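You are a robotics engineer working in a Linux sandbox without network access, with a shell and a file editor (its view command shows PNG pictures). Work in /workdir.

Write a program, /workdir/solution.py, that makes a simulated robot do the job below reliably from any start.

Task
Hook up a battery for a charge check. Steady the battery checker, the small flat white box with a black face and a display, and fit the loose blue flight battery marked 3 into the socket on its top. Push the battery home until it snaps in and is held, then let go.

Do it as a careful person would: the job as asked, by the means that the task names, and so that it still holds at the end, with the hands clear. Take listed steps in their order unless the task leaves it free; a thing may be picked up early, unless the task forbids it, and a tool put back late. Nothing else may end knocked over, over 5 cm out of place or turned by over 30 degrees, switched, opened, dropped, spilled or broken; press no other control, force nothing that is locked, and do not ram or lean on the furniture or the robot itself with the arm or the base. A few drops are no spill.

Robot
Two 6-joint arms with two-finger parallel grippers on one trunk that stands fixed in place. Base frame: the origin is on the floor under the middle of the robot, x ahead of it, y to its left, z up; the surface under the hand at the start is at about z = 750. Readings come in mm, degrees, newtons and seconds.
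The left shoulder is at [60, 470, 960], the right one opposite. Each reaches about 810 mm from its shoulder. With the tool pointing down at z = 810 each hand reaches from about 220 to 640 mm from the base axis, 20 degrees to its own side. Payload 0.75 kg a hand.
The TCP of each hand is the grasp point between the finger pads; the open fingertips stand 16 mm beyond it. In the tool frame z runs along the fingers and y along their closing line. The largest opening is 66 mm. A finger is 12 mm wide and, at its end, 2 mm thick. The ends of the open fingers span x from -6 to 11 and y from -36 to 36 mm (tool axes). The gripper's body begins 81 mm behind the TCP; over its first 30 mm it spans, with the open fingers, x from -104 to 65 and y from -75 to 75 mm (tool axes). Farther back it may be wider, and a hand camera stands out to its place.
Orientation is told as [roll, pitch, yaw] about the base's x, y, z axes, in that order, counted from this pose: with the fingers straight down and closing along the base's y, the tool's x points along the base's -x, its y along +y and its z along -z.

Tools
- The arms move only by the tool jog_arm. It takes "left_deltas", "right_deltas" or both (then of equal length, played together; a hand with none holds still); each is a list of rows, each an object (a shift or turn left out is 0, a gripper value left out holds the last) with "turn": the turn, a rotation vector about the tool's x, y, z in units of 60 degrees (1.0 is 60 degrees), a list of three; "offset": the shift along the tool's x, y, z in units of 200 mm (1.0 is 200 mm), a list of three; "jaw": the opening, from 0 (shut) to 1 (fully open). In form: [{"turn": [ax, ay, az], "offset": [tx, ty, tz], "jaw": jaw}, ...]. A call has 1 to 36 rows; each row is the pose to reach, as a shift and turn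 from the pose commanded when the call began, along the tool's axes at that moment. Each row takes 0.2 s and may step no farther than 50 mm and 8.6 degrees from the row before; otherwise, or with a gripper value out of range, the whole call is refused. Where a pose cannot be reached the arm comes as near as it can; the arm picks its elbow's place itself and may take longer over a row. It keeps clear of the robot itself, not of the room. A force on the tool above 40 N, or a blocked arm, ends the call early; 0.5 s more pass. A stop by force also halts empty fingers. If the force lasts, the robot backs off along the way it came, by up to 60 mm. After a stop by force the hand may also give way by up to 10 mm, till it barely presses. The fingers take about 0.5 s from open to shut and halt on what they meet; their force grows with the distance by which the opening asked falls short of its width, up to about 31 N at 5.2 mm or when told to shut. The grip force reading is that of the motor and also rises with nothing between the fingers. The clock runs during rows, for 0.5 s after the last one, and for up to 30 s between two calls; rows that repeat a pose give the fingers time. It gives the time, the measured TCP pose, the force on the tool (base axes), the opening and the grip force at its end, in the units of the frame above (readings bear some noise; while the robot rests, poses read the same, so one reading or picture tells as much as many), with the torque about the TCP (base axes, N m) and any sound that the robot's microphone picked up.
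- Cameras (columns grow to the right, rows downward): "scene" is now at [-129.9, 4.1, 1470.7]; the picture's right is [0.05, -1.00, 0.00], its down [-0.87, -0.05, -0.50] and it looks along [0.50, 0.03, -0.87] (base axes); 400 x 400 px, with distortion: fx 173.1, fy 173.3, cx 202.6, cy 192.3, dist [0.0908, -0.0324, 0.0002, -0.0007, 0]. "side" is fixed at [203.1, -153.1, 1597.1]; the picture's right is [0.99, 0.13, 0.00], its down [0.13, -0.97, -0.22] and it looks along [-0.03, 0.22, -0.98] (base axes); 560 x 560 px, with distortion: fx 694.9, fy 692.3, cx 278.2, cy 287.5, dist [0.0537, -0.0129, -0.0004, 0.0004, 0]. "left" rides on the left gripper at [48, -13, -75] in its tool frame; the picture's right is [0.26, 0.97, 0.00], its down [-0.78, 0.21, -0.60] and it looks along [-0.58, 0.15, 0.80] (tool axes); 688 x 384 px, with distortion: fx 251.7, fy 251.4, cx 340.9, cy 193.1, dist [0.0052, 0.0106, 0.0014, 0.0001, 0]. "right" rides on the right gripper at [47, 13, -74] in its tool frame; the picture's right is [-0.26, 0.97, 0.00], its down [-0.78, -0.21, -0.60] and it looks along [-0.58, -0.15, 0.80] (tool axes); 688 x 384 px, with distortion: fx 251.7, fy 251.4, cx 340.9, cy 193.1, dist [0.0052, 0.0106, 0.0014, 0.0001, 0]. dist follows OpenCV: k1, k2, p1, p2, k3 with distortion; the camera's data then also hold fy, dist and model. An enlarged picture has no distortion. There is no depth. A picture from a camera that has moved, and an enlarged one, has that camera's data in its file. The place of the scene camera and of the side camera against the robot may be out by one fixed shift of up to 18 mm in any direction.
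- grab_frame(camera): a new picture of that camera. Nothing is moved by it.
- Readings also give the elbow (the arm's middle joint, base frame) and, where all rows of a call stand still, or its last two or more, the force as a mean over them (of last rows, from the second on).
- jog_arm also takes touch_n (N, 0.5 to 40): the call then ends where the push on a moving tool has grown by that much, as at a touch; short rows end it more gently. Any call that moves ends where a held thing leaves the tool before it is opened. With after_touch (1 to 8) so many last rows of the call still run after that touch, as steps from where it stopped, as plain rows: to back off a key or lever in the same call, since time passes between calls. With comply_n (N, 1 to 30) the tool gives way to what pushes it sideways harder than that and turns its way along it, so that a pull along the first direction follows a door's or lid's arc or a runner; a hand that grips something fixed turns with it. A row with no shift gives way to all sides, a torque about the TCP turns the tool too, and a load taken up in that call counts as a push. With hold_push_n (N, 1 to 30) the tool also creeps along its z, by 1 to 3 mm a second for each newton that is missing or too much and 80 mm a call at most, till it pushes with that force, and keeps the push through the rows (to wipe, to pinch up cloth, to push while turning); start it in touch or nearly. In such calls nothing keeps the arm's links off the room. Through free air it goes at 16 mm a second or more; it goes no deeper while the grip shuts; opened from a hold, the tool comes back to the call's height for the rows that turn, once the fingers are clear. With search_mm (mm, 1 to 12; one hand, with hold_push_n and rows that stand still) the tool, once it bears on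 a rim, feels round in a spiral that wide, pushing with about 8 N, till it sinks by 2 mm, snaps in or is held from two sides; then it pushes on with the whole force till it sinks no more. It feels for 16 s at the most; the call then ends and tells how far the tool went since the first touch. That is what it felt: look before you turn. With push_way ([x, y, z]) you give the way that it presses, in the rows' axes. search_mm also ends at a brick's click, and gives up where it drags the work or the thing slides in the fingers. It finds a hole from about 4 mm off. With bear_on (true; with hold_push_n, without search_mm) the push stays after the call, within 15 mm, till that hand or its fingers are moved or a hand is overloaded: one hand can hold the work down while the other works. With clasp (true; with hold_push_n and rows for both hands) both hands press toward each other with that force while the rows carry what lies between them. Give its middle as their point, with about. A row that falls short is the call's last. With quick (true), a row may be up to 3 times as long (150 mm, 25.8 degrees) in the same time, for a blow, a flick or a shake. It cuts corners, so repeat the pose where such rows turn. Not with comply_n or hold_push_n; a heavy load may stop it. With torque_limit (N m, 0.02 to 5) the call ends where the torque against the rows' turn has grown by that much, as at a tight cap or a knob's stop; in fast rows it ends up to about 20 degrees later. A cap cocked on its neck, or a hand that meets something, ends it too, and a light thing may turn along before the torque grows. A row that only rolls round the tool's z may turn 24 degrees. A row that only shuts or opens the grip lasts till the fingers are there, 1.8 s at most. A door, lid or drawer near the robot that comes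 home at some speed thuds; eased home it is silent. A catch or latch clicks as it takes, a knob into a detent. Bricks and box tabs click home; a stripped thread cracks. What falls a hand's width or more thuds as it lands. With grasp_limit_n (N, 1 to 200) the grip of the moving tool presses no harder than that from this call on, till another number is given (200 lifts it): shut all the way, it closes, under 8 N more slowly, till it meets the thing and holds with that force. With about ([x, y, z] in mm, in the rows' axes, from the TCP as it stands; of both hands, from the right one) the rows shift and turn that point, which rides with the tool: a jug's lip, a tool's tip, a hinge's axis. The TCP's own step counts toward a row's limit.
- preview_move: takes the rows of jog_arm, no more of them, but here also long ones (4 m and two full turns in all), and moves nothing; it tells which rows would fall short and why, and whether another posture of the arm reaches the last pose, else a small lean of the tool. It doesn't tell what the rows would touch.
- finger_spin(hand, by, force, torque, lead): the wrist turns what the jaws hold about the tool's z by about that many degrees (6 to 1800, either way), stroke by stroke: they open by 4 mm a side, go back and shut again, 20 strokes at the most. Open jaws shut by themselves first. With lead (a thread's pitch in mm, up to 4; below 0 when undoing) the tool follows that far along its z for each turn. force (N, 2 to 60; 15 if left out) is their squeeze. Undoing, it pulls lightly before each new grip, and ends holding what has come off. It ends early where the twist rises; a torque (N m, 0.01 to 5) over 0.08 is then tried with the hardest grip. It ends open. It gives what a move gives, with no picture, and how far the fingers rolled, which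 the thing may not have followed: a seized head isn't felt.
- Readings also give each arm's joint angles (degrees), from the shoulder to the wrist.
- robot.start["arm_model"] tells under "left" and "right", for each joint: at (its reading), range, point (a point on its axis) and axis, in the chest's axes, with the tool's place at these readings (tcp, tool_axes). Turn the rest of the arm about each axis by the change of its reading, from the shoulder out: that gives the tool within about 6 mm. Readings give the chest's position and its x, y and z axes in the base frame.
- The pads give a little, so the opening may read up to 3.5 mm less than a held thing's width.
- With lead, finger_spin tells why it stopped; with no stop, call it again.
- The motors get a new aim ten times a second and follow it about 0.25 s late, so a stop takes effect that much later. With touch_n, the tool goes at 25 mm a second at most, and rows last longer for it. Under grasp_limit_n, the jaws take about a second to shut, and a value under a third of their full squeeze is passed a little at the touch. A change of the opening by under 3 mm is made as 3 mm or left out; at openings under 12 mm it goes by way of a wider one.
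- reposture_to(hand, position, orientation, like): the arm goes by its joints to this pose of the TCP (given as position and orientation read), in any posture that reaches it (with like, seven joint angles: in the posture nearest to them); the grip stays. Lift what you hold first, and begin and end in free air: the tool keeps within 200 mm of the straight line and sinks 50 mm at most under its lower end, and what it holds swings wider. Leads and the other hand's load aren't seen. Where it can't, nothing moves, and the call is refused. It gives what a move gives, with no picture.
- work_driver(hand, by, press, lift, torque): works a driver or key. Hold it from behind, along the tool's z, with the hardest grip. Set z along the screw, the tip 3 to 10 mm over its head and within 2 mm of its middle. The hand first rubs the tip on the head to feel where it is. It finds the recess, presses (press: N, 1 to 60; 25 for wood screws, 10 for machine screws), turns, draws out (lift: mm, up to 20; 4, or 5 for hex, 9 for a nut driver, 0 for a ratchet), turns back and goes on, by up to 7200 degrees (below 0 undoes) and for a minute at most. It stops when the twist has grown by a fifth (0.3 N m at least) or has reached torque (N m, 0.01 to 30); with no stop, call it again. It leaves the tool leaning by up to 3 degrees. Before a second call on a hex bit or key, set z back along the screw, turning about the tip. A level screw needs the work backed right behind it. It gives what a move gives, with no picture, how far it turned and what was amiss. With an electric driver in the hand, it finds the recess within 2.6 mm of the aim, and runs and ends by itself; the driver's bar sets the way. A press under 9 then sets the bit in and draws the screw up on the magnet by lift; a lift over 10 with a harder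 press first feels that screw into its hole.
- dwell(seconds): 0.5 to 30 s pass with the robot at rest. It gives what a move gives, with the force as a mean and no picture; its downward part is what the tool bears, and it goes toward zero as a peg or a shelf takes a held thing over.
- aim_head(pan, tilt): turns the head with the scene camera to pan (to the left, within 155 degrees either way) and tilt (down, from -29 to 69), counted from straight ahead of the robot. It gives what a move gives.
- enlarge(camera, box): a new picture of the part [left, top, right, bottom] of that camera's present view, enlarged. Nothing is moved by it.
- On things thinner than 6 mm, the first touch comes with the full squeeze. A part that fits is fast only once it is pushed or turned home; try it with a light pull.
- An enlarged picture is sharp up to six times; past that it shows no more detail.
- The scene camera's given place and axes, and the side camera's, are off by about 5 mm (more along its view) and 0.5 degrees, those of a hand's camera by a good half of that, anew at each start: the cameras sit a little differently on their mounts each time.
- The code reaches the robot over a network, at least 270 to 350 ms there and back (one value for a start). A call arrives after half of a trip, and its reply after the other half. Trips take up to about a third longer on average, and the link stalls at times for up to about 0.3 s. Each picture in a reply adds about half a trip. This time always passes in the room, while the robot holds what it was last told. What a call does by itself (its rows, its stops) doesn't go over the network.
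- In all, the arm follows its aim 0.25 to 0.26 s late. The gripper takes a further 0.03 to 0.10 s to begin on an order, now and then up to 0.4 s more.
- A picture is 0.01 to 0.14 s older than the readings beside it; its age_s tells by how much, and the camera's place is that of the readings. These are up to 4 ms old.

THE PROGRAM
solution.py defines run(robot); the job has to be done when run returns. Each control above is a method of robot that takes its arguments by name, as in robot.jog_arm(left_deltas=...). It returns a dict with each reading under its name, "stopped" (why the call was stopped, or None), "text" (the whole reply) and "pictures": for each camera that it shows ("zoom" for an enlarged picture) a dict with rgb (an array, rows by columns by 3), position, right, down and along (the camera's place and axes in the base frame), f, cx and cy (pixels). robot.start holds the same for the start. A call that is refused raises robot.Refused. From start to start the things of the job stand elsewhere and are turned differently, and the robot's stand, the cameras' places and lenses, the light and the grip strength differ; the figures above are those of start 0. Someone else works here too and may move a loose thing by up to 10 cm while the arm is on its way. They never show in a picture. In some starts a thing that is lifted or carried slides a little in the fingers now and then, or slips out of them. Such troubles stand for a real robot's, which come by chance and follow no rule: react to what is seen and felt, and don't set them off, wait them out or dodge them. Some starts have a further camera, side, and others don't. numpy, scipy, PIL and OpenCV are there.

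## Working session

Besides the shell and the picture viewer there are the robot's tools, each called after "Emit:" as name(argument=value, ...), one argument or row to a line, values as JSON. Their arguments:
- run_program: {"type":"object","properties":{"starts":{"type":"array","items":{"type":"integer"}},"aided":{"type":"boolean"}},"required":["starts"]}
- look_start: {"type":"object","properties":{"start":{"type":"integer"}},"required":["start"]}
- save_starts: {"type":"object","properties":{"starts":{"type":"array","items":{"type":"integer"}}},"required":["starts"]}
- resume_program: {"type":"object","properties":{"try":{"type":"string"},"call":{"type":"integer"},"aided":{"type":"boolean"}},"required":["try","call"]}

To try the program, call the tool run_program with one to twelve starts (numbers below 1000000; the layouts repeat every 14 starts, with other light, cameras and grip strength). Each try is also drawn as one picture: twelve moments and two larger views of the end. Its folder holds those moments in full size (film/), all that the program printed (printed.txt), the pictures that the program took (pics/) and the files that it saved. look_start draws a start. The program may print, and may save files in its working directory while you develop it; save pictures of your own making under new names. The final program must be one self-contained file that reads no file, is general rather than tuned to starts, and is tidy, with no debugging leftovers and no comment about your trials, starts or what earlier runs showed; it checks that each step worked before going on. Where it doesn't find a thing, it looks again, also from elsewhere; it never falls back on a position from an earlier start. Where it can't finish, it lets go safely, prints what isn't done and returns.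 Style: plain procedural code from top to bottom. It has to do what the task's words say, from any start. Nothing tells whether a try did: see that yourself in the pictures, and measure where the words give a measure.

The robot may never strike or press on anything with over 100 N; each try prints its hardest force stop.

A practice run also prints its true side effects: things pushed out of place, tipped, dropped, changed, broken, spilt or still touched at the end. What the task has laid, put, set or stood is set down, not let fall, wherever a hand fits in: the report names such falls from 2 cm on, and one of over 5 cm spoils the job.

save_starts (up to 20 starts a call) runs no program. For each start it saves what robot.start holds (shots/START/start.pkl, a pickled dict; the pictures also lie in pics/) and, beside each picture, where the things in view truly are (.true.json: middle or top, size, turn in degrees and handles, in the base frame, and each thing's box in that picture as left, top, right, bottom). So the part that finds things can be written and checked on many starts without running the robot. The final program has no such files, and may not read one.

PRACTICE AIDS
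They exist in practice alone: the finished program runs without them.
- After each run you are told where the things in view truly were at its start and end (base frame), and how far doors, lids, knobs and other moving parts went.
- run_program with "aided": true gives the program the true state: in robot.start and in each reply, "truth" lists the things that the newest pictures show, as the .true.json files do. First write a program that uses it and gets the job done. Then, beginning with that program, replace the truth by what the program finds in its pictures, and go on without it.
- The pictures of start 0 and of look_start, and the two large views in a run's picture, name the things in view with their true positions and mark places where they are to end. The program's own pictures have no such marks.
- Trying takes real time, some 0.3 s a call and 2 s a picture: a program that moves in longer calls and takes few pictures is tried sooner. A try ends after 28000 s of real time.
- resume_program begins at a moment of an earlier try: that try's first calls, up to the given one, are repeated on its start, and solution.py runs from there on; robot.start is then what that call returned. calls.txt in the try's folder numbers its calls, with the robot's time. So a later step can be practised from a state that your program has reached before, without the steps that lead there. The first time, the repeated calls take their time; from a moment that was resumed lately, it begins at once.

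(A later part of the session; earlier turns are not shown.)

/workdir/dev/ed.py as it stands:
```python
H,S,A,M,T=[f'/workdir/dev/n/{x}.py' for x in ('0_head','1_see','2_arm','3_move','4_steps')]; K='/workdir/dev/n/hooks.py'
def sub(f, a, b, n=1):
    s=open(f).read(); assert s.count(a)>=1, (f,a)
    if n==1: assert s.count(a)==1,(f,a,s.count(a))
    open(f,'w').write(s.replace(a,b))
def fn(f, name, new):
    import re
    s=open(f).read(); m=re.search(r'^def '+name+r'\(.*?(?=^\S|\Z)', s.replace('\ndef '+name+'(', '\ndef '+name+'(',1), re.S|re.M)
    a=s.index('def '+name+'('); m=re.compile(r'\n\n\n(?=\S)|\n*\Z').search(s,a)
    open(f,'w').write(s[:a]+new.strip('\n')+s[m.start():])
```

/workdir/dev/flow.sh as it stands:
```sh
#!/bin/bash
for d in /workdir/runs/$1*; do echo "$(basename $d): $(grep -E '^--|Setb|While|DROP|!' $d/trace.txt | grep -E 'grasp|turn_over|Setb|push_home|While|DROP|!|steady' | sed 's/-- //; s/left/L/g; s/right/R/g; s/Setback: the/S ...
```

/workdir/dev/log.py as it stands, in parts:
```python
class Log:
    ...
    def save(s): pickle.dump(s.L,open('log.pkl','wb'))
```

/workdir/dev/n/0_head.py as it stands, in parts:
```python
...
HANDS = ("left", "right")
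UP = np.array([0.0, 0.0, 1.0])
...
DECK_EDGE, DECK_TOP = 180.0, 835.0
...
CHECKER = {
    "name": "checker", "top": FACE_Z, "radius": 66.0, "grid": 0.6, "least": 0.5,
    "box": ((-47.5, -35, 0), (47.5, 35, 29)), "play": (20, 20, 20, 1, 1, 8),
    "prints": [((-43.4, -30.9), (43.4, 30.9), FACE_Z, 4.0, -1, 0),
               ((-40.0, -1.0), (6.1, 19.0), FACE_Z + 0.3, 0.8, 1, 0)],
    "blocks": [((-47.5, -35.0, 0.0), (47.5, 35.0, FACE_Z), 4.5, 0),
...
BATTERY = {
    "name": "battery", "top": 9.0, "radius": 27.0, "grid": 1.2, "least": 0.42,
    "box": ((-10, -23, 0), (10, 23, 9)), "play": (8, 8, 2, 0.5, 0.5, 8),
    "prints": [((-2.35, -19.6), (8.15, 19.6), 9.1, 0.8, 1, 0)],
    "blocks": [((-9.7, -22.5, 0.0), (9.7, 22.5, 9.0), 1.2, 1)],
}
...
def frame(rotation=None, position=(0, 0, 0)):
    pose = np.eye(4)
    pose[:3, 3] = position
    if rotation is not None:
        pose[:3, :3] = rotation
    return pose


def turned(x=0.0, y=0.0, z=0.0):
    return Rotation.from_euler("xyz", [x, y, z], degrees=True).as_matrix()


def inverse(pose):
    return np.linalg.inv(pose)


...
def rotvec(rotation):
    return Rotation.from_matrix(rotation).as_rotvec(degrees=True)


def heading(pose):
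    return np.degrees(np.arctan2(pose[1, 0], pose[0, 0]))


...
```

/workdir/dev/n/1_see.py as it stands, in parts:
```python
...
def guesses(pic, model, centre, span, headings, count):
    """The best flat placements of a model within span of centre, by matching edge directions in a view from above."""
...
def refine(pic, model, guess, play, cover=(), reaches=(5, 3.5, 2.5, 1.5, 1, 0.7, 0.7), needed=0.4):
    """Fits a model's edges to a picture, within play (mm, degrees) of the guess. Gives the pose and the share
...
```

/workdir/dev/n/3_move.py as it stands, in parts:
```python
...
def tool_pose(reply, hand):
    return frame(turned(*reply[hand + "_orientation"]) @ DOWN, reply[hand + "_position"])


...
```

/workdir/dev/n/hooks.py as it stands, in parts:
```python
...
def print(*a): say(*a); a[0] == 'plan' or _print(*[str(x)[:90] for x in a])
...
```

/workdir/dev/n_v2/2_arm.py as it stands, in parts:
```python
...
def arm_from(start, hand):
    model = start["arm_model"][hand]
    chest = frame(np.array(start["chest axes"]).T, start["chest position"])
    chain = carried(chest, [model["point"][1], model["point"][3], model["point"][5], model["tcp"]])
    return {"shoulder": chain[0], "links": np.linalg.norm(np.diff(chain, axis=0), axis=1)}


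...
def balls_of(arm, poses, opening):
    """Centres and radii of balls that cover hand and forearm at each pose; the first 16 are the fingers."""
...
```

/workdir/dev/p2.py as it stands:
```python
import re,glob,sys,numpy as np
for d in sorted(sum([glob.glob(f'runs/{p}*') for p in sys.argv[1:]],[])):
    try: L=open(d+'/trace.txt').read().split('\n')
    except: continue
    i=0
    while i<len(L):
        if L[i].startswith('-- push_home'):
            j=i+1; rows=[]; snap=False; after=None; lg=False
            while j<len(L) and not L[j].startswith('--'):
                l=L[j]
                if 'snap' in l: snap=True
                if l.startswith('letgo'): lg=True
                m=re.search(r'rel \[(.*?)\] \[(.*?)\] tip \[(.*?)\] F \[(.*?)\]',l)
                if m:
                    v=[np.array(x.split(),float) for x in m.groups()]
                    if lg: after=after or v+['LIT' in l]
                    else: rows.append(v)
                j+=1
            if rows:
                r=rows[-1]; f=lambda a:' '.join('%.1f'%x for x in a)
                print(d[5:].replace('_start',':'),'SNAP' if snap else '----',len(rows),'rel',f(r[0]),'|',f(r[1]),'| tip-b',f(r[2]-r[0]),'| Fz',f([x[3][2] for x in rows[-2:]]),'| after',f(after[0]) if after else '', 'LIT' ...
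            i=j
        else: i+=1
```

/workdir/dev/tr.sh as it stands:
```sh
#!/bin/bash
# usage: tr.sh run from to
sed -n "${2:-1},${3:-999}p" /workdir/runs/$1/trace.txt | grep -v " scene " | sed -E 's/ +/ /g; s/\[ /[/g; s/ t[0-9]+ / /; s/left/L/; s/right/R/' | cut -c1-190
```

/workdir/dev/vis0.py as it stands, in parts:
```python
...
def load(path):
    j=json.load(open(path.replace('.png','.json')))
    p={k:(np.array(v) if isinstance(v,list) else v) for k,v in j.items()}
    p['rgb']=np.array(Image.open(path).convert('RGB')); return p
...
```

Emit:
run_program(
  starts=[47,49,51,53],
)

```text
start 47: the program ran to its end; ended at 357 s after 197 calls; force stops 0; side effects: none; picture: runs/031_start47/film.png
truly, at the start (base frame, mm): battery checker middle [277.0, -29.0, 764.0], turned -74.0 degrees; white remote elevator stick middle [515.0, 180.0, 803.0], turned to 0.0 degrees (shut 0.0, open 22.0); white remote right steering trim button middle [496.0, 179.0, 786.0], slid to -0.0 (shut 0.0, open 1.0); white remote flight mode switch middle [490.0, 225.0, 787.0], slid to 4.0 (shut 0.0, open 8.0); white remote aileron gimbal middle [515.0, 180.0, 786.0], turned to 0.0 degrees (shut -22.0, open 22.0); white remote power button middle [508.0, 226.0, 786.0], slid to -0.0 (shut 0.0, open 1.0); white remote throttle stick middle [502.0, 269.0, 802.0], turned to -0.0 degrees (shut 0.0, open 32.0); white remote right turning trim button middle [489.0, 258.0, 786.0], slid to -0.0 (shut 0.0, open 1.0); remote control middle [488.0, 224.0, 768.0], turned -85.0 degrees; white remote rudder gimbal middle [508.0, 269.0, 786.0], turned to 0.0 degrees (shut -22.0, open 22.0); number 3 flight battery middle [300.0, 50.0, 754.0], turned -90.0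 degrees; bench scale tare button middle [474.0, -205.0, 769.0], slid to -0.0 (shut 0.0, open 2.0); bench scale middle [560.0, -150.0, 759.0], turned -90.0 degrees; starboard sport plane propeller middle [717.0, 128.0, 796.0], turned to -0.0 degrees (shut 0.0, open 360.0); balsa sheet middle [540.0, -380.0, 753.0], turned -96.0 degrees; port sport plane propeller middle [711.0, 0.0, 796.0], turned to -0.0 degrees (shut 0.0, open 360.0)
truly, at the end (base frame, mm): battery checker middle [282.0, -33.0, 764.0], turned -71.0 degrees; white remote throttle stick middle [502.0, 269.0, 802.0], turned to -0.0 degrees (shut 0.0, open 32.0); white remote right turning trim button middle [489.0, 258.0, 786.0], slid to -0.0 (shut 0.0, open 1.0); white remote flight mode switch middle [490.0, 225.0, 787.0], slid to 4.0 (shut 0.0, open 8.0); white remote rudder gimbal middle [508.0, 269.0, 786.0], turned to 0.0 degrees (shut -22.0, open 22.0); bench scale tare button middle [474.0, -205.0, 769.0], slid to -0.0 (shut 0.0, open 2.0); remote control middle [488.0, 224.0, 768.0], turned -85.0 degrees; white remote power button middle [508.0, 226.0, 786.0], slid to -0.0 (shut 0.0, open 1.0); white remote right steering trim button middle [496.0, 179.0, 786.0], slid to -0.0 (shut 0.0, open 1.0); white remote elevator stick middle [515.0, 180.0, 803.0], turned to 0.0 degrees (shut 0.0, open 22.0); white remote aileron gimbal middle [515.0, 180.0, 786.0], turned to 0.0 degrees (shut -22.0, open 22.0); number 3 flight battery middle [289.0, -60.0, 775.0], turned -72.0 degrees; balsa sheet middle [540.0, -380.0, 753.0], turned -96.0 degrees; bench scale middle [560.0, -150.0, 759.0], turned -90.0 degrees; plywood doubler middle [475.0, -580.0, 751.0], turned -79.0 degrees; instruction leaflet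 middle [558.0, 544.0, 750.0], its own corners [[458.0, 614.0, 750.0], [458.0, 474.0, 750.0], [658.0, 474.0, 750.0], [658.0, 614.0, 750.0]], 100% lying open
truly, parts that move: white remote elevator stick turns from 0 (shut) to 22 (open) degrees: 0 at the start, 0 to 0 on the way, 0 at the end; white remote right steering trim button slides from 0 (shut) to 1 (open) mm: -0 at the start, -0 to -0 on the way, -0 at the end; white remote flight mode switch slides from 0 (shut) to 8 (open) mm: 4 at the start, 4 to 4 on the way, 4 at the end; white remote aileron gimbal turns from -22 (shut) to 22 (open) degrees: 0 at the start, 0 to 0 on the way, 0 at the end; white remote power button slides from 0 (shut) to 1 (open) mm: -0 at the start, -0 to -0 on the way, -0 at the end; white remote throttle stick turns from 0 (shut) to 32 (open) degrees: -0 at the start, -0 to -0 on the way, -0 at the end; white remote right turning trim button slides from 0 (shut) to 1 (open) mm: -0 at the start, -0 to -0 on the way, -0 at the end; white remote rudder gimbal turns from -22 (shut) to 22 (open) degrees: 0 at the start, 0 to 0 on the way, 0 at the end
Setback: dropped for the test
The battery is home and held, and the display shows its charge.
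cpu 28

start 49: the program ran to its end; ended at 430 s after 222 calls; force stops 0; side effects: none; picture: runs/031_start49/film.png
truly, at the start (base frame, mm): battery checker middle [380.0, -37.0, 764.0], turned 178.0 degrees; white remote throttle stick middle [502.0, 319.0, 802.0], turned to -0.0 degrees (shut 0.0, open 32.0); white remote right turning trim button middle [489.0, 308.0, 786.0], slid to -0.0 (shut 0.0, open 1.0); white remote left turning trim button middle [488.0, 321.0, 786.0], slid to -0.0 (shut 0.0, open 1.0); white remote flight mode switch middle [490.0, 275.0, 787.0], slid to 4.0 (shut 0.0, open 8.0); white remote light button middle [499.0, 299.0, 786.0], slid to -0.0 (shut 0.0, open 1.0); white remote elevator stick middle [515.0, 230.0, 803.0], turned to 0.0 degrees (shut 0.0, open 22.0); white remote rate button middle [512.0, 298.0, 786.0], slid to -0.0 (shut 0.0, open 1.0); white remote power button middle [508.0, 276.0, 786.0], slid to -0.0 (shut 0.0, open 1.0); white remote nose-up trim button middle [503.0, 253.0, 786.0], slid to -0.0 (shut 0.0, open 1.0); white remote left steering trim button middle [495.0, 243.0, 786.0], slid to -0.0 (shut 0.0, open 1.0); white remote nose-down trim button middle [516.0, 256.0, 786.0], slid to -0.0 (shut 0.0, open 1.0); white remote right steering trim button middle [496.0, 229.0, 786.0], slid to -0.0 (shut 0.0, open 1.0); white remote aileron gimbal middle [515.0, 230.0, 786.0], turned to 0.0 degrees (shut -22.0, open 22.0); remote control middle [488.0, 274.0, 768.0], turned -85.0 degrees; number 3 flight battery middle [300.0, 100.0, 754.0], turned -90.0 degrees
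truly, at the end (base frame, mm): battery checker middle [384.0, -31.0, 764.0], turned -178.0 degrees; white remote flight mode switch middle [490.0, 275.0, 787.0], slid to 4.0 (shut 0.0, open 8.0); white remote right turning trim button middle [489.0, 308.0, 786.0], slid to -0.0 (shut 0.0, open 1.0); white remote left turning trim button middle [488.0, 321.0, 786.0], slid to -0.0 (shut 0.0, open 1.0); white remote throttle stick middle [502.0, 319.0, 802.0], turned to -0.0 degrees (shut 0.0, open 32.0); white remote left steering trim button middle [495.0, 243.0, 786.0], slid to -0.0 (shut 0.0, open 1.0); white remote light button middle [499.0, 299.0, 786.0], slid to -0.0 (shut 0.0, open 1.0); white remote right steering trim button middle [496.0, 229.0, 786.0], slid to -0.0 (shut 0.0, open 1.0); white remote nose-up trim button middle [503.0, 253.0, 786.0], slid to -0.0 (shut 0.0, open 1.0); remote control middle [488.0, 274.0, 768.0], turned -85.0 degrees; white remote power button middle [508.0, 276.0, 786.0], slid to -0.0 (shut 0.0, open 1.0); white remote elevator stick middle [515.0, 230.0, 803.0], turned to 0.0 degrees (shut 0.0, open 22.0); white remote rate button middle [512.0, 298.0, 786.0], slid to -0.0 (shut 0.0, open 1.0); white remote nose-down trim button middle [516.0, 256.0, 786.0], slid to -0.0 (shut 0.0, open 1.0); white remote aileron gimbal middle [515.0, 230.0, 786.0], turned to 0.0 degrees (shut -22.0, open 22.0); bench scale tare button middle [474.0, -155.0, 769.0], slid to -0.0 (shut 0.0, open 2.0)
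truly, parts that move: white remote throttle stick turns from 0 (shut) to 32 (open) degrees: -0 at the start, -0 to -0 on the way, -0 at the end; white remote right turning trim button slides from 0 (shut) to 1 (open) mm: -0 at the start, -0 to -0 on the way, -0 at the end; white remote left turning trim button slides from 0 (shut) to 1 (open) mm: -0 at the start, -0 to -0 on the way, -0 at the end; white remote flight mode switch slides from 0 (shut) to 8 (open) mm: 4 at the start, 4 to 4 on the way, 4 at the end; white remote light button slides from 0 (shut) to 1 (open) mm: -0 at the start, -0 to -0 on the way, -0 at the end; white remote elevator stick turns from 0 (shut) to 22 (open) degrees: 0 at the start, 0 to 0 on the way, 0 at the end; white remote rate button slides from 0 (shut) to 1 (open) mm: -0 at the start, -0 to -0 on the way, -0 at the end; white remote power button slides from 0 (shut) to 1 (open) mm: -0 at the start, -0 to -0 on the way, -0 at the end
Setback: the left arm was held up (out of reach)
Setback: dropped for the test
The battery is home and held, and the display shows its charge.
cpu 30

start 51: the program ran to its end; ended at 425 s after 232 calls; force stops 0; side effects: none; picture: runs/031_start51/film.png
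truly, at the start (base frame, mm): battery checker middle [367.0, -2.0, 764.0], turned 56.0 degrees; white remote elevator stick middle [515.0, 230.0, 803.0], turned to 0.0 degrees (shut 0.0, open 22.0); white remote flight mode switch middle [490.0, 276.0, 787.0], slid to 4.0 (shut 0.0, open 8.0); white remote aileron gimbal middle [515.0, 230.0, 786.0], turned to 0.0 degrees (shut -22.0, open 22.0); number 3 flight battery middle [300.0, 100.0, 754.0], turned -90.0 degrees; white remote power button middle [508.0, 276.0, 786.0], slid to -0.0 (shut 0.0, open 1.0); white remote throttle stick middle [502.0, 319.0, 802.0], turned to -0.0 degrees (shut 0.0, open 32.0); remote control middle [488.0, 274.0, 768.0], turned -85.0 degrees; bench scale tare button middle [474.0, -155.0, 769.0], slid to -0.0 (shut 0.0, open 2.0); white remote rudder gimbal middle [508.0, 320.0, 786.0], turned to 0.0 degrees (shut -22.0, open 22.0); bench scale middle [560.0, -100.0, 759.0], turned -90.0 degrees; starboard sport plane propeller middle [717.0, 178.0, 796.0], turned to -0.0 degrees (shut 0.0, open 360.0); balsa sheet middle [540.0, -330.0, 753.0], turned -96.0 degrees; balsa offcut middle [689.0, -44.0, 753.0], turned -98.0 degrees; port sport plane propeller middle [711.0, 50.0, 796.0], turned to -0.0 degrees (shut 0.0, open 360.0); thrust stand knob middle [759.0, -47.0, 784.0], turned to 0.0 degrees (shut 0.0, open 180.0)
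truly, at the end (base frame, mm): battery checker middle [373.0, 0.0, 764.0], turned 57.0 degrees; white remote flight mode switch middle [490.0, 276.0, 787.0], slid to 4.0 (shut 0.0, open 8.0); white remote throttle stick middle [502.0, 319.0, 802.0], turned to -0.0 degrees (shut 0.0, open 32.0); remote control middle [488.0, 274.0, 768.0], turned -85.0 degrees; white remote power button middle [508.0, 276.0, 786.0], slid to -0.0 (shut 0.0, open 1.0); white remote elevator stick middle [515.0, 230.0, 803.0], turned to 0.0 degrees (shut 0.0, open 22.0); white remote rudder gimbal middle [508.0, 320.0, 786.0], turned to 0.0 degrees (shut -22.0, open 22.0); white remote aileron gimbal middle [515.0, 230.0, 786.0], turned to 0.0 degrees (shut -22.0, open 22.0); bench scale tare button middle [474.0, -155.0, 769.0], slid to -0.0 (shut 0.0, open 2.0); balsa sheet middle [540.0, -330.0, 753.0], turned -96.0 degrees; number 3 flight battery middle [390.0, 22.0, 775.0], turned 56.0 degrees; bench scale middle [560.0, -100.0, 759.0], turned -90.0 degrees; plywood doubler middle [475.0, -530.0, 751.0], turned -79.0 degrees; spare wing panel middle [695.0, -330.0, 754.0], turned -90.0 degrees; sanding block middle [620.0, -500.0, 765.0], turned -10.0 degrees; starboard sport plane propeller middle [717.0, 178.0, 796.0], turned to -0.0 degrees (shut 0.0, open 360.0)
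truly, parts that move: white remote elevator stick turns from 0 (shut) to 22 (open) degrees: 0 at the start, 0 to 0 on the way, 0 at the end; white remote flight mode switch slides from 0 (shut) to 8 (open) mm: 4 at the start, 4 to 4 on the way, 4 at the end; white remote aileron gimbal turns from -22 (shut) to 22 (open) degrees: 0 at the start, 0 to 0 on the way, 0 at the end; white remote power button slides from 0 (shut) to 1 (open) mm: -0 at the start, -0 to -0 on the way, -0 at the end; white remote throttle stick turns from 0 (shut) to 32 (open) degrees: -0 at the start, -0 to -0 on the way, -0 at the end; bench scale tare button slides from 0 (shut) to 2 (open) mm: -0 at the start, -0 to -0 on the way, -0 at the end; white remote rudder gimbal turns from -22 (shut) to 22 (open) degrees: 0 at the start, 0 to 0 on the way, 0 at the end; starboard sport plane propeller turns from 0 (shut) to 360 (open) degrees: -0 at the start, -0 to -0 on the way, -0 at the end
Setback: dropped for the test
The battery is home and held, and the display shows its charge.
cpu 32

start 53: the program ran to its end; ended at 665 s after 356 calls; force stops 0; side effects: none; picture: runs/031_start53/film.png
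truly, at the start (base frame, mm): battery checker middle [370.0, -35.0, 764.0], turned 158.0 degrees; bench scale tare button middle [474.0, -205.0, 769.0], slid to -0.0 (shut 0.0, open 2.0); bench scale middle [560.0, -150.0, 759.0], turned -90.0 degrees; number 3 flight battery middle [300.0, 50.0, 754.0], turned -90.0 degrees; balsa sheet middle [540.0, -380.0, 753.0], turned -96.0 degrees; white remote elevator stick middle [515.0, 180.0, 803.0], turned to 0.0 degrees (shut 0.0, open 22.0); white remote flight mode switch middle [490.0, 225.0, 787.0], slid to 4.0 (shut 0.0, open 8.0); white remote aileron gimbal middle [515.0, 180.0, 786.0], turned to 0.0 degrees (shut -22.0, open 22.0); white remote power button middle [508.0, 226.0, 786.0], slid to -0.0 (shut 0.0, open 1.0); white remote throttle stick middle [502.0, 269.0, 802.0], turned to -0.0 degrees (shut 0.0, open 32.0); remote control middle [488.0, 224.0, 768.0], turned -85.0 degrees; balsa offcut middle [689.0, -94.0, 753.0], turned -98.0 degrees; white remote rudder gimbal middle [508.0, 269.0, 786.0], turned to 0.0 degrees (shut -22.0, open 22.0); port sport plane propeller middle [711.0, 0.0, 796.0], turned to -0.0 degrees (shut 0.0, open 360.0); spare wing panel middle [695.0, -380.0, 754.0], turned -90.0 degrees; thrust stand switch middle [759.0, -205.0, 780.0], slid to 0.0 (shut 0.0, open 10.0)
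truly, at the end (base frame, mm): battery checker middle [292.0, -79.0, 764.0], turned 159.0 degrees; white remote throttle stick middle [502.0, 269.0, 802.0], turned to -0.0 degrees (shut 0.0, open 32.0); white remote flight mode switch middle [490.0, 225.0, 787.0], slid to 4.0 (shut 0.0, open 8.0); white remote rudder gimbal middle [508.0, 269.0, 786.0], turned to 0.0 degrees (shut -22.0, open 22.0); bench scale tare button middle [474.0, -205.0, 769.0], slid to -0.0 (shut 0.0, open 2.0); remote control middle [488.0, 224.0, 768.0], turned -85.0 degrees; white remote power button middle [508.0, 226.0, 786.0], slid to -0.0 (shut 0.0, open 1.0); white remote elevator stick middle [515.0, 180.0, 803.0], turned to 0.0 degrees (shut 0.0, open 22.0); white remote aileron gimbal middle [515.0, 180.0, 786.0], turned to 0.0 degrees (shut -22.0, open 22.0); number 3 flight battery middle [267.0, -67.0, 775.0], turned 158.0 degrees; balsa sheet middle [540.0, -380.0, 753.0], turned -96.0 degrees; bench scale middle [560.0, -150.0, 759.0], turned -90.0 degrees; plywood doubler middle [475.0, -580.0, 751.0], turned -79.0 degrees; instruction leaflet middle [558.0, 544.0, 750.0], its own corners [[458.0, 614.0, 750.0], [458.0, 474.0, 750.0], [658.0, 474.0, 750.0], [658.0, 614.0, 750.0]], 100% lying open; port propeller middle [613.0, 516.0, 795.0], turned to 0.0 degrees (shut 0.0, open 360.0); spare wing panel middle [695.0, -380.0, 754.0], turned -90.0 degrees
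truly, parts that move: bench scale tare button slides from 0 (shut) to 2 (open) mm: -0 at the start, -0 to -0 on the way, -0 at the end; white remote elevator stick turns from 0 (shut) to 22 (open) degrees: 0 at the start, 0 to 0 on the way, 0 at the end; white remote flight mode switch slides from 0 (shut) to 8 (open) mm: 4 at the start, 4 to 4 on the way, 4 at the end; white remote aileron gimbal turns from -22 (shut) to 22 (open) degrees: 0 at the start, 0 to 0 on the way, 0 at the end; white remote power button slides from 0 (shut) to 1 (open) mm: -0 at the start, -0 to -0 on the way, -0 at the end; white remote throttle stick turns from 0 (shut) to 32 (open) degrees: -0 at the start, -0 to -0 on the way, -0 at the end; white remote rudder gimbal turns from -22 (shut) to 22 (open) degrees: 0 at the start, 0 to 0 on the way, 0 at the end; port sport plane propeller turns from 0 (shut) to 360 (open) degrees: -0 at the start, -0 to -0 on the way, -0 at the end
Setback: the right camera does not find the checker where it was
Setback: dropped for the test
Setback: the left camera does not find the battery where it was
Setback: the left camera does not find the battery where it was
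Setback: the left camera does not find the battery where it was
The battery is home and held, and the display shows its charge.
cpu 65
```

```bash
cd /workdir; dev/flow.sh 031; python3 dev/p2.py 031; dev/tr.sh 031_start49 | sed -n 2,22p | cut -c1-220; echo; cat runs/031_start53/trace.txt | awk '/DROP/{f=1} f' | grep -vE "scene (C|B0\.[0-2])" | head -48 | sed -E 's/ +/ /g' | cut -c1-120
```

```text
031_start47: grasp c5 L (0, 0)|grasp c57 R (-90, 0)|steady c88 L|DROP at 1 -8 -5|Setback: dropped for the test|steady c123 L|grasp c140 R (-90, 0)|push_home c167|
031_start49: grasp c5 L (-90, 12)| ! 17 ["L hand out of reach, approached as far as the arm can: row 2 (|SB L arm was held up (out of reach)|grasp c29 L (-90, 12)|steady c53 R|DROP at 2 6 -14|Setback: dropped for the test|grasp c89 L (-90, 24)|grasp c153 L (-90, 24)|steady c178 R|push_home c201| ! 205 ['heard: snap']|
031_start51: grasp c5 L (90, 0)|steady c29 R|DROP at 10 -4 5|Setback: dropped for the test|grasp c67 L (90, 0)|steady c96 R|push_home c124|steady c163 R|grasp c181 L (90, 12)|push_home c209| ! 213 ['heard: snap']|
031_start53: grasp c5 L (-90, 12)|steady c34 R|SB R camera does not find the checker where it was|steady c46 R|DROP at 6 16 1|Setback: dropped for the test|grasp c81 L (-90, 0)|SB L camera does not find the battery where it was|grasp c101 L (-90, 0)|SB L camera does not find the battery where it was|grasp c142 L (-90, 0)|SB L camera does not find the battery where it was|grasp c167 L (-90, 12)|steady c205 R|push_home c235|steady c274 R|grasp c292 L (-90, 12)|push_home c321| ! 339 ['heard: snap']|
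031:47 ---- 8 rel 0.3 -3.3 1.1 | -3.3 -1.6 0.0 | tip-b -2.7 -2.5 -0.8 | Fz 11.0 14.2 | after 0.2 -1.7 0.7 LIT
031:49 SNAP 3 rel 0.2 -1.9 0.6 | 0.5 0.3 -1.1 | tip-b -0.6 -2.8 2.2 | Fz 8.2 11.1 | after 0.1 -2.0 1.3 LIT
031:51 ---- 10 rel -0.3 -2.7 -0.8 | -0.8 0.0 0.5 | tip-b 4.0 1.9 0.6 | Fz 20.7 20.2 | after -0.0 -2.3 0.3 
031:51 SNAP 3 rel -0.6 -2.4 -0.2 | 0.7 0.7 -0.2 | tip-b 3.7 -5.2 3.2 | Fz 8.6 11.2 | after -0.0 -2.1 0.3 
031:53 ---- 10 rel -1.1 2.1 -1.4 | 0.9 0.7 -0.8 | tip-b -4.6 -2.7 6.7 | Fz 18.5 21.4 | after -1.8 2.3 0.7 
031:53 SNAP 10 rel 0.3 -2.1 -0.4 | 0.4 -0.1 -1.2 | tip-b -4.1 -4.0 3.0 | Fz 11.5 13.2 | after 0.0 -1.8 1.2 LIT
plan L (-90, 12) 28 22 True [-45.4 28.8 33.1] [153.3 -28.1 1.8]
-- grasp c5 L (-90, 12)
4 c8 L B0.84 [302.2 100.4 746.8] [-1.2 -0.1 -87.7] tip [4.5 6.2 72. ]
5 c10 L B0.98 [302.6 101. 746. ] [-1.3 0.3 -87.7] tip [0.8 -4.6 33.2]
6 c12 L B1.00 [302.8 101. 746.5] [-0.5 0.2 -87.6] tip [-0.8 -1.5 17.1]
 ! 17 ["L hand out of reach, approached as far as the arm can: row 2 (row 2: the arm would meet the robot's body; short by 3.0 mm and 0.0 degrees)"]
touch L [8.7 5.7 5.2 5.1 5.1] Fz [5 5 9 14 14]
Setback: the L arm was held up (out of reach)
-- draw_back c17
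-- carry_on c25
plan L (-90, 12) 28 22 True [-45.4 28.8 33.1] [153.3 -28.1 1.8]
-- grasp c29 L (-90, 12)
11 c32 L B0.88 [302.2 100.7 746.8] [-0.6 0.2 -87.6] tip [0.2 0.7 61.2]
12 c35 L B1.00 [302.8 101.2 746.1] [-0.9 0.4 -87.7] tip [0.4 -6. 31.4]
13 c37 L B1.00 [303.2 101. 746.4] [-0.7 0.3 -87.6] tip [-0.9 -3.5 19.4]
touch L [7.4 5.6 5.5 5.5] Fz [6 6 12 16]
14 c42 L B0.99 [303.3 101.1 746.1] [-0.5 0.4 -87.6] tip [0.9 -2.9 6.9]
depth L -6.3
15 c46 L B1.00 [305.9 101.9 751.6] [-0.4 -0. -87.5] tip [-2.9 -3.3 2. ]
-- raise_to_carry c48
16 c53 L B0.96 [321.9 284.7 806. ] [-0.6 -0.6 -66.7] tip [-1.2 -3.3 2.1]

DROP at 6 16 1
Setback: dropped for the test
-- draw_back c67
-- carry_on c76
24 c80 t157 scene B0.68 [265.7 -84.1 750. ] [ 0. 0. 167.8]
25 c81 t157 scene B0.79 [265.2 -84.6 750.1] [ 0. 0.1 168. ]
plan left (-90, 0) 30 22 True [-40.3 34.4 31.5] [-138.1 -21.1 -113.1]
-- grasp c81 left (-90, 0)
26 c84 t172 left B0.67 [252.8 -67.6 771.6] [ 0.2 -1.1 156.9] tip [-2. -6.1 63. ]
27 c86 t176 left B0.55 [253.2 -66.8 772.6] [ 0.4 -1.7 155.5] tip [ 2. -2.2 28.3]
28 c89 t181 left B0.49 [253.5 -67.9 775.6] [ 0.9 -1.7 157.2] tip [ 1.3 -4.8 11.7]
29 c90 t181 left B0.47 [253.4 -67.8 774.7] [ 0.9 -2. 157.3] tip [ 1.3 -4.7 12.6]
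Setback: the left camera does not find the battery where it was
-- draw_back c90
-- carry_on c96
32 c100 t198 scene B0.66 [265.7 -84.1 750. ] [ 0. 0. 167.8]
33 c101 t198 scene B0.77 [265.2 -84.6 750.1] [ 0. 0.1 168.1]
plan left (-90, 0) 30 22 True [-40.3 34.4 31.5] [-138.1 -21.1 -113.1]
-- grasp c101 left (-90, 0)
34 c104 t214 left B0.67 [253.1 -67.7 771.7] [ 0.2 -1. 157. ] tip [-1.4 -6.9 62.7]
35 c106 t217 left B0.56 [253.4 -67.4 774.2] [ 1.7 -0.8 157.5] tip [ 0.6 -0.5 29.5]
36 c109 t223 left B0.59 [253.4 -68.4 774.8] [ 3.1 -0.2 157.6] tip [ 0. -2.7 15.1]
touch left [10.1 9.9 10.1 10.2 9.8 9.8 9.5 9.4 9. 7.8 7.5 7.2 4.5 2. 0.3 -2.5 -5.1 -5.5 -5.6 -5.8] Fz [-6 -4 -3 -2 -2 -1
37 c130 t250 left B0.54 [253.9 -70.3 773.8] [ 3.6 -0.3 157.1] tip [-6. 0.7 -4.7]
38 c131 t250 left B0.45 [255.1 -68.6 775.4] [ 3.6 -0.9 156.8] tip [-5.6 2.7 -6.3]
Setback: the left camera does not find the battery where it was
-- draw_back c131
-- carry_on c137
41 c141 t269 scene B0.70 [266.1 -85.3 750.1] [ -0. 0. 167.3]
42 c142 t269 scene B0.80 [265.7 -85.5 750.1] [ 0. 0.1 167.5]
plan left (-90, 0) 30 22 True [-40.3 34.4 31.5] [-138.1 -21.1 -113.1]
-- grasp c142 left (-90, 0)
43 c145 t284 left B0.60 [253.5 -67.5 768.6] [ -0. 0.2 156.9] tip [-4.3 -4.5 66.5]
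44 c147 t287 left B0.57 [253.7 -66.6 769.3] [ 0. 0.2 154.9] tip [-1.7 -1.7 31.8]
45 c149 t291 left B0.58 [253.9 -66.7 769.4] [ 0.3 0.4 154.8] tip [ 0.1 -2.5 18.2]
touch left [7.5 4.8 1.1 0.7 0.3 0.1] Fz [ 6 5 5 6 8 10]
46 c156 t300 left B0.55 [254.3 -67.8 768.9] [ 0.7 0.4 154.4] tip [ 0.3 -3.9 0.6]
47 c157 t300 left B0.55 [254.4 -67.9 768.7] [ 0.8 0.4 154.7] tip [ 0.3 -3.9 0.8]
Setback: the left camera does not find the battery where it was
-- draw_back c157
-- carry_on c162
50 c166 t316 scene B0.68 [266.7 -86.1 750.1] [ -0. 0. 167.3]
51 c167 t316 scene B0.78 [266.3 -86.4 750.1] [ 0. 0.1 167.5]
plan left (-90, 12) 39 22 True [-40.3 34.4 31.5] [-138.1 -21.1 -113.1]
-- grasp c167 left (-90, 12)
52 c169 t330 left B0.69 [253. -69.9 774.1] [ 0.8 -1.7 157. ] tip [-2.1 -7.7 62. ]
53 c171 t334 left B0.68 [253. -69.5 772.8] [ 1.2 -1.8 155.4] tip [ 1. -1.1 34.2]
54 c174 t339 left B0.67 [252.9 -70. 772.7] [ 1.7 -2.1 155.1] tip [ 0.2 -3.7 14.4]
```

```bash
cd /workdir; dev/tr.sh 031_start53 | awk '/grasp c167/{f=1} f' | grep -v " R C0... \[" | sed -n 5,32p | cut -c1-150; python3 -c "
from PIL import Image
import re
L=open('runs/031_start53/trace.txt').read()
i=int(re.search(r'push_home c235\n(\d+)',L).group(1))
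W=Image.new('RGB',(1376,768))
for k,i in enumerate((28,46,i,i+9)): W.paste(Image.open(f'runs/031_start53/note{i:03d}.jpg'),(k%2*688,k//2*384))
W.resize((1100,614)).save('/tmp/m.jpg',quality=90)"
cat > dev/k9.py <<'E'
import pickle,sys,numpy as np,glob
exec(''.join(open(f).read() for f in sorted(glob.glob('/workdir/dev/n/[0-4]*.py'))))
np.set_printoptions(precision=0,suppress=True,linewidth=200)
R=[]
for d in sorted(glob.glob('runs/0[23]*')):
    try: L=pickle.load(open(d+'/log.pkl','rb'))
    except: continue
    st=L[0][2]
    if 'arm_model' not in st: continue
    for h in HANDS:
        arm=arm_from(st,h); aim=tool_pose(st,h); low=(99,)
        for i,(n,kw,r) in enumerate(L[1:],1):
            if n=='reposture_to' and kw['hand']==h: aim=tool_pose(r,h)
            if n=='jog_arm' and h+'_deltas' in kw:
                row=kw[h+'_deltas'][-1]
                aim=aim@frame(Rotation.from_rotvec(np.array(row['turn'])*60,degrees=True).as_matrix(),np.array(row['offset'])*200)
                c,rad=balls_of(arm,aim,30); x,y,z=c[0].T
                deck=np.hypot(np.maximum(x - DECK_EDGE, 0), np.maximum(z - DECK_TOP, 0)) - rad
                if 'out of reach' in r['text']:
                    print('HIT',d[5:],h,i,round(deck.min(),1),deck.argmin(),c[0][deck.argmin()],r['text'].split('out of reach')[1][40:120].split('\n')[0]); aim=tool_pose(r,h); break
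                elif deck.min()<low[0]: low=(round(deck.min(),1),int(deck.argmin()),c[0][deck.argmin()].round(),d[5:],h,i)
                if r['stopped']: aim=tool_pose(r,h)
        R.append(low)
for r in sorted(R,key=lambda r:r[0])[:10]: print(r)
E
python3 dev/k9.py
```

```text
55 c177 L B0.68 [252.7 -69.6 772.7] [2. -2.1 155. ] tip [-1.7 -0.7 21.6]
touch L [9.8 6.4 5.3 1.4 0.4 0.2 -0.1] Fz [6 6 6 6 6 8 9]
56 c185 L B0.62 [253.6 -71.5 771.5] [2.6 -2.5 154.9] tip [-0.4 -3.4 2.6]
depth L -1.8
57 c189 L B0.61 [253.6 -73. 774.7] [2.9 -2.3 154.8] tip [-0. -3.9 1. ]
58 c192 L B0.60 [253.6 -72.7 774.7] [3.1 -2.3 155.1] tip [0.6 -3.3 0.6]
59 c195 L B0.66 [253.6 -72.8 774.5] [3. -2.4 155. ] tip [-0.2 -1.5 4.9]
60 c198 L B0.63 [253.4 -73. 774.6] [3.1 -2.4 155. ] tip [-0.2 -3.7 3. ]
-- raise_to_carry c200
61 c205 L B0.58 [308.1 266.5 805.6] [0.4 0.6 -172.7] tip [-6. -0.7 13.7]
-- steady c205 R
touch R [7.8 5.7 2.8 2.9 2.6 2.5 2.2] Fz [7 7 7 9 11 15 18]
depth R -2.1
-- bring_over c222
66 c224 L C0.80 B0.58 C [287.7 -71.2 749.2] 156.2 rel [-0.6 -32.4 35.8] [0.9 1.5 1.1] tip [-5.9 -33.7 49.2] F [14.1 -11.5 2.3]
-- lay c224
67 c226 L C0.83 B0.58 C [288.8 -71.4 749.6] 156.3 rel [1.8 -6.5 13.5] [-0.1 -0.1 -0.6] tip [-3.8 -7.4 27.2] F [17.9 -14.6 1.2]
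68 c229 L C0.79 B0.58 C [288.8 -71.4 749.8] 156.4 rel [-1.3 -1.7 5.8] [0.4 0.2 -0. ] tip [-7. -2.6 18.8] F [-18.3 15.4 -4.4]
69 c232 L C0.80 B0.58 C [289.2 -71.4 749.6] 156.5 rel [1.7 -4.6 6.4] [-0.4 -0.3 -0.2] tip [-3.8 -5.7 19.9] F [15.8 -13. -0.5]
70 c235 L C0.81 B0.59 C [289.3 -71.2 749.6] 156.6 rel [-0.6 -1.1 4.5] [0.2 0.2 -0.4] tip [-5.7 -2.1 16.3] F [4.8 -4.3 5. ]
-- push_home c235
71 c236 L C0.90 B0.58 C [289.3 -71.3 750. ] 156.6 rel [-0.6 -0.4 4.5] [0.2 0.2 -0.5] tip [-5.7 -2.2 15.9] F [4.8 -4.3 5. ]
72 c238 L C0.85 B0.56 C [289.3 -71.2 749.7] 156.6 rel [-0.5 0.2 1.2] [0.6 0.2 -0.3] tip [-6. -1. 13.1] F [1. -0.9 5. ]
73 c240 L C0.83 B0.59 C [289.4 -71.4 749.8] 156.6 rel [-0.6 1.4 -0.8] [0.7 0.3 -0.5] tip [-5.7 -0.8 10.1] F [-2.2 1.8 4.5]
74 c242 L C0.78 B0.57 C [289.5 -71.2 749.8] 156.7 rel [-0.1 -0.8 -4.1] [0.4 0.3 -0.6] tip [-5.5 -1.7 7.5] F [-1.9 1.3 8.3]
75 c244 L C0.75 B0.60 C [289.7 -71.3 749.8] 156.7 rel [-0.2 -0.7 -4.1] [0.4 0.5 -0.7] tip [-5.6 -1.7 7.5] F [16.6 -12.6 9.5]
76 c246 L C0.83 B0.58 C [289.7 -71.4 749.9] 156.8 rel [-0.7 1.6 -1.7] [0.5 0.4 -0.5] tip [-5.8 -0.9 6.3] F [7.7 -5.6 13.4]
77 c248 L C0.80 B0.55 C [289.9 -71.5 749.9] 156.8 rel [-0.9 2. -1.3] [0.6 0.5 -0.4] tip [-5.4 -0.9 5.6] F [10.8 -7.9 15. ]
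HIT 028_start31 left 180 -6.2 31 [175.  38. 860.] 3 (row 3: the arm would meet the robot's body; short by 3.0 mm and 1.0 degrees)
HIT 031_start49 left 17 -5.8 31 [183.  97. 860.] 2 (row 2: the arm would meet the robot's body; short by 3.0 mm and 0.0 degrees)
(np.float64(-11.4), 28, array([177., -49., 839.]), '027_start12', 'left', 40)
(np.float64(-9.2), 31, array([177., 149., 857.]), '030_start40', 'left', 19)
(np.float64(-7.6), 31, array([185.,  46., 858.]), '031_start53', 'left', 19)
(np.float64(-6.6), 31, array([180., 145., 859.]), '024_start12', 'left', 19)
(np.float64(-5.3), 31, array([180., 145., 861.]), '026_start12', 'left', 19)
(np.float64(-4.6), 31, array([185.,  51., 861.]), '024_start11', 'left', 18)
(np.float64(-3.9), 31, array([203., -11., 850.]), '025_start0', 'left', 238)
(np.float64(-3.4), 31, array([183.,  97., 862.]), '031_start49', 'left', 16)
(np.float64(-3.0), 31, array([ 208., -276.,  803.]), '030_start36', 'right', 42)
(np.float64(-2.8), 31, array([176.,  37., 863.]), '028_start31', 'left', 178)
```

View /tmp/m.jpg

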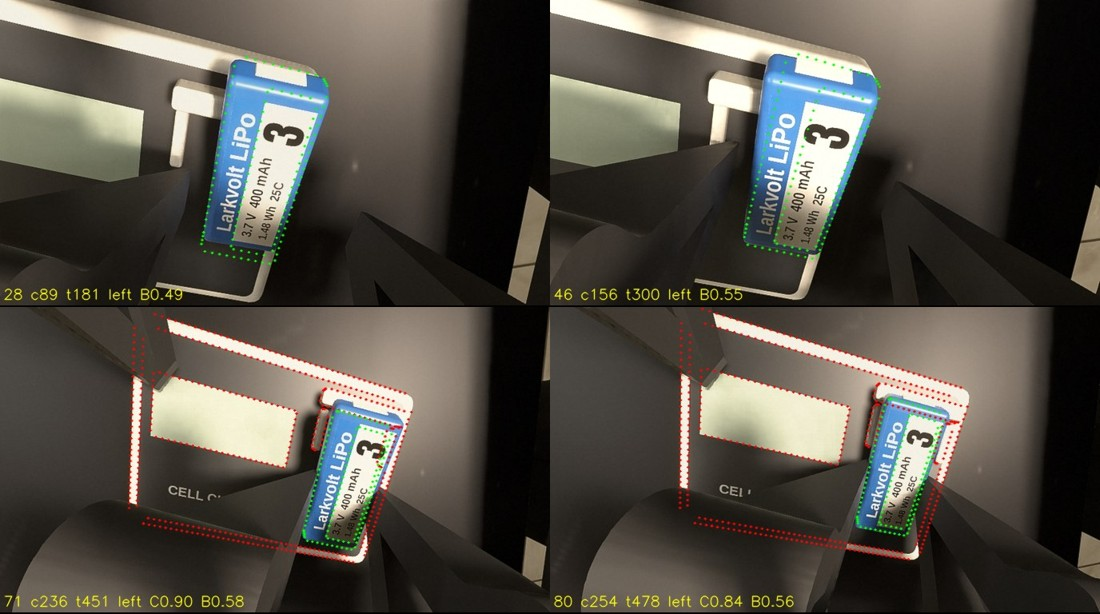

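```bash
cd /workdir; python3 - <<'E'
exec(open('/workdir/dev/ed.py').read())
fn(S,'locate','''
def locate(pic, model, expect, span, cover=(), tilt=3.0):
    """The fit of a model where it is expected, or a clearly better one within span of that or at a slant."""
    best = refine(pic, model, expect, (8, 8, 8, tilt, tilt, 8), cover)
    to_beat = best[1] + 0.1
    for height in (0, -12, 12):
        if to_beat > 0.85:
            break
        for guess in guesses(pic, model, expect[:3, 3] + height * UP, span, heading(expect) + np.arange(-15, 16, 5), 3):
            fit = refine(pic, model, guess, (8, 8, 8, 3, 3, 8), cover)
            if fit[1] > to_beat:
                best, to_beat = fit, fit[1]
    if model is not CHECKER and 0.3 < best[1] < 0.8:
        top = frame(None, model["top"] * UP)
        slants = [turned(x=x) for x in (-28, -14, 14, 28)] + [turned(y=y) for y in (-15, 15)]
        fits = [refine(pic, model, best[0] @ top @ frame(slant) @ inverse(top), (8, 8, 8, 8, 8, 8), cover) for slant in slants]
        best = max([best] + [fit for fit in fits if fit[1] > best[1] + 0.12], key=lambda fit: fit[1])
    return best
''')
E
cat > dev/h5.py <<'E'
import glob,pickle,sys,numpy as np,cv2
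exec(''.join(open(f).read() for f in sorted(glob.glob('dev/n/[0-4]*.py'))))
np.set_printoptions(precision=0,suppress=True,linewidth=200)
for d in sys.argv[1:]:
    N=pickle.load(open(f'runs/{d}/notes.pkl','rb')); out=[]; same=0
    for i,n in enumerate(N[:120]):
        v=n[1].get('B')
        if v is None or len(v)!=5 or v[1]>=0.8: continue
        pic=dict(n[0],rgb=cv2.imdecode(n[0]['rgb'],1))
        p,s=locate(pic,BATTERY,v[0],5,v[4])
        r=rotvec(v[0][:3,:3].T@p[:3,:3])
        if np.linalg.norm(r)>4: out.append(f"{i}:{v[1]:.2f}>{s:.2f}{r}".replace(' ',''.join(',')).replace(',,',','))
        else: same+=1
    print(d,'same',same,len(out),*out[:7])
E
python3 dev/h5.py 031_start53 028_start31 028_start32 $(ls runs | grep -E '^0(20|24|30)_') | cut -c1-260; sed -n 1,40p dev/t9.py
```

```text
031_start53 same 1 41 26:0.67>0.95[14.,-1.,1.] 27:0.55>0.96[16.,2.,3.] 28:0.49>0.96[15.,1.,1.] 29:0.47>0.95[15.,1.,1.] 34:0.67>0.95[14.,-1.,1.] 35:0.56>0.96[14.,0.,1.] 36:0.59>0.96[13.,-0.,1.]
028_start31 same 3 13 20:0.70>1.00[15.,-1.,-1.] 21:0.73>0.97[16.,-1.,-1.] 22:0.75>0.96[15.,-1.,-1.] 23:0.73>0.94[14.,-1.,-0.] 24:0.72>0.90[14.,-1.,-0.] 25:0.66>0.98[18.,1.,-0.] 30:0.78>0.99[14.,1.,0.]
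028_start32 same 2 0
020_start0 same 1 0
020_start10 same 1 1 24:0.66>0.87[,2.,-6.,-0.]
020_start7 same 11 0
020_start8 same 0 0
024_start11 same 0 0
024_start12 same 3 0
024_start13 same 1 0
024_start15 same 0 0
024_start19 same 4 0
024_start20 same 3 0
024_start23 same 3 0
024_start28 same 1 0
030_start36 same 0 0
030_start40 same 1 0
030_start41 same 2 0
030_start43 same 0 0
030_start44 same 0 0
030_start46 same 2 0
import sys,pickle,time
exec(''.join(open(f'dev/n/{f}').read() for f in ('0_head.py','1_see.py','2_arm.py','3_move.py')))
class R: start=pickle.load(open('shots/0/start.pkl','rb'))
rig=set_up(R)
Ls=[(250,-112,119),(314,24,177),(292,-45,5),(284,-10,76),(276,-23,129),(277,-29,-74),(285,-45,-21),(380,-37,178),(264,-70,50),(367,-2,56),(349,19,-152),(370,-35,158),(299,-69,161),(272,-91,132),(285,-176,118),(343,-120,-23),(248,-69,77),(269,-95,-73),(419,37,53)]
if __name__=='__main__':
  for x,y,yaw in Ls:
    t=time.time(); C=frame(turned(z=yaw),[x,y,750]); P=fitting_plans(rig,C)
    print(x,y,yaw,f'{time.time()-t:.1f}s',' '.join(f"{p['fit'][0]}{p['grip'][0]}/{p['grip'][1]}:{p['room']:.0f},{p['view']:.0f}" for p in sorted(P,key=lambda p:-p['merit'])[:9]))
```

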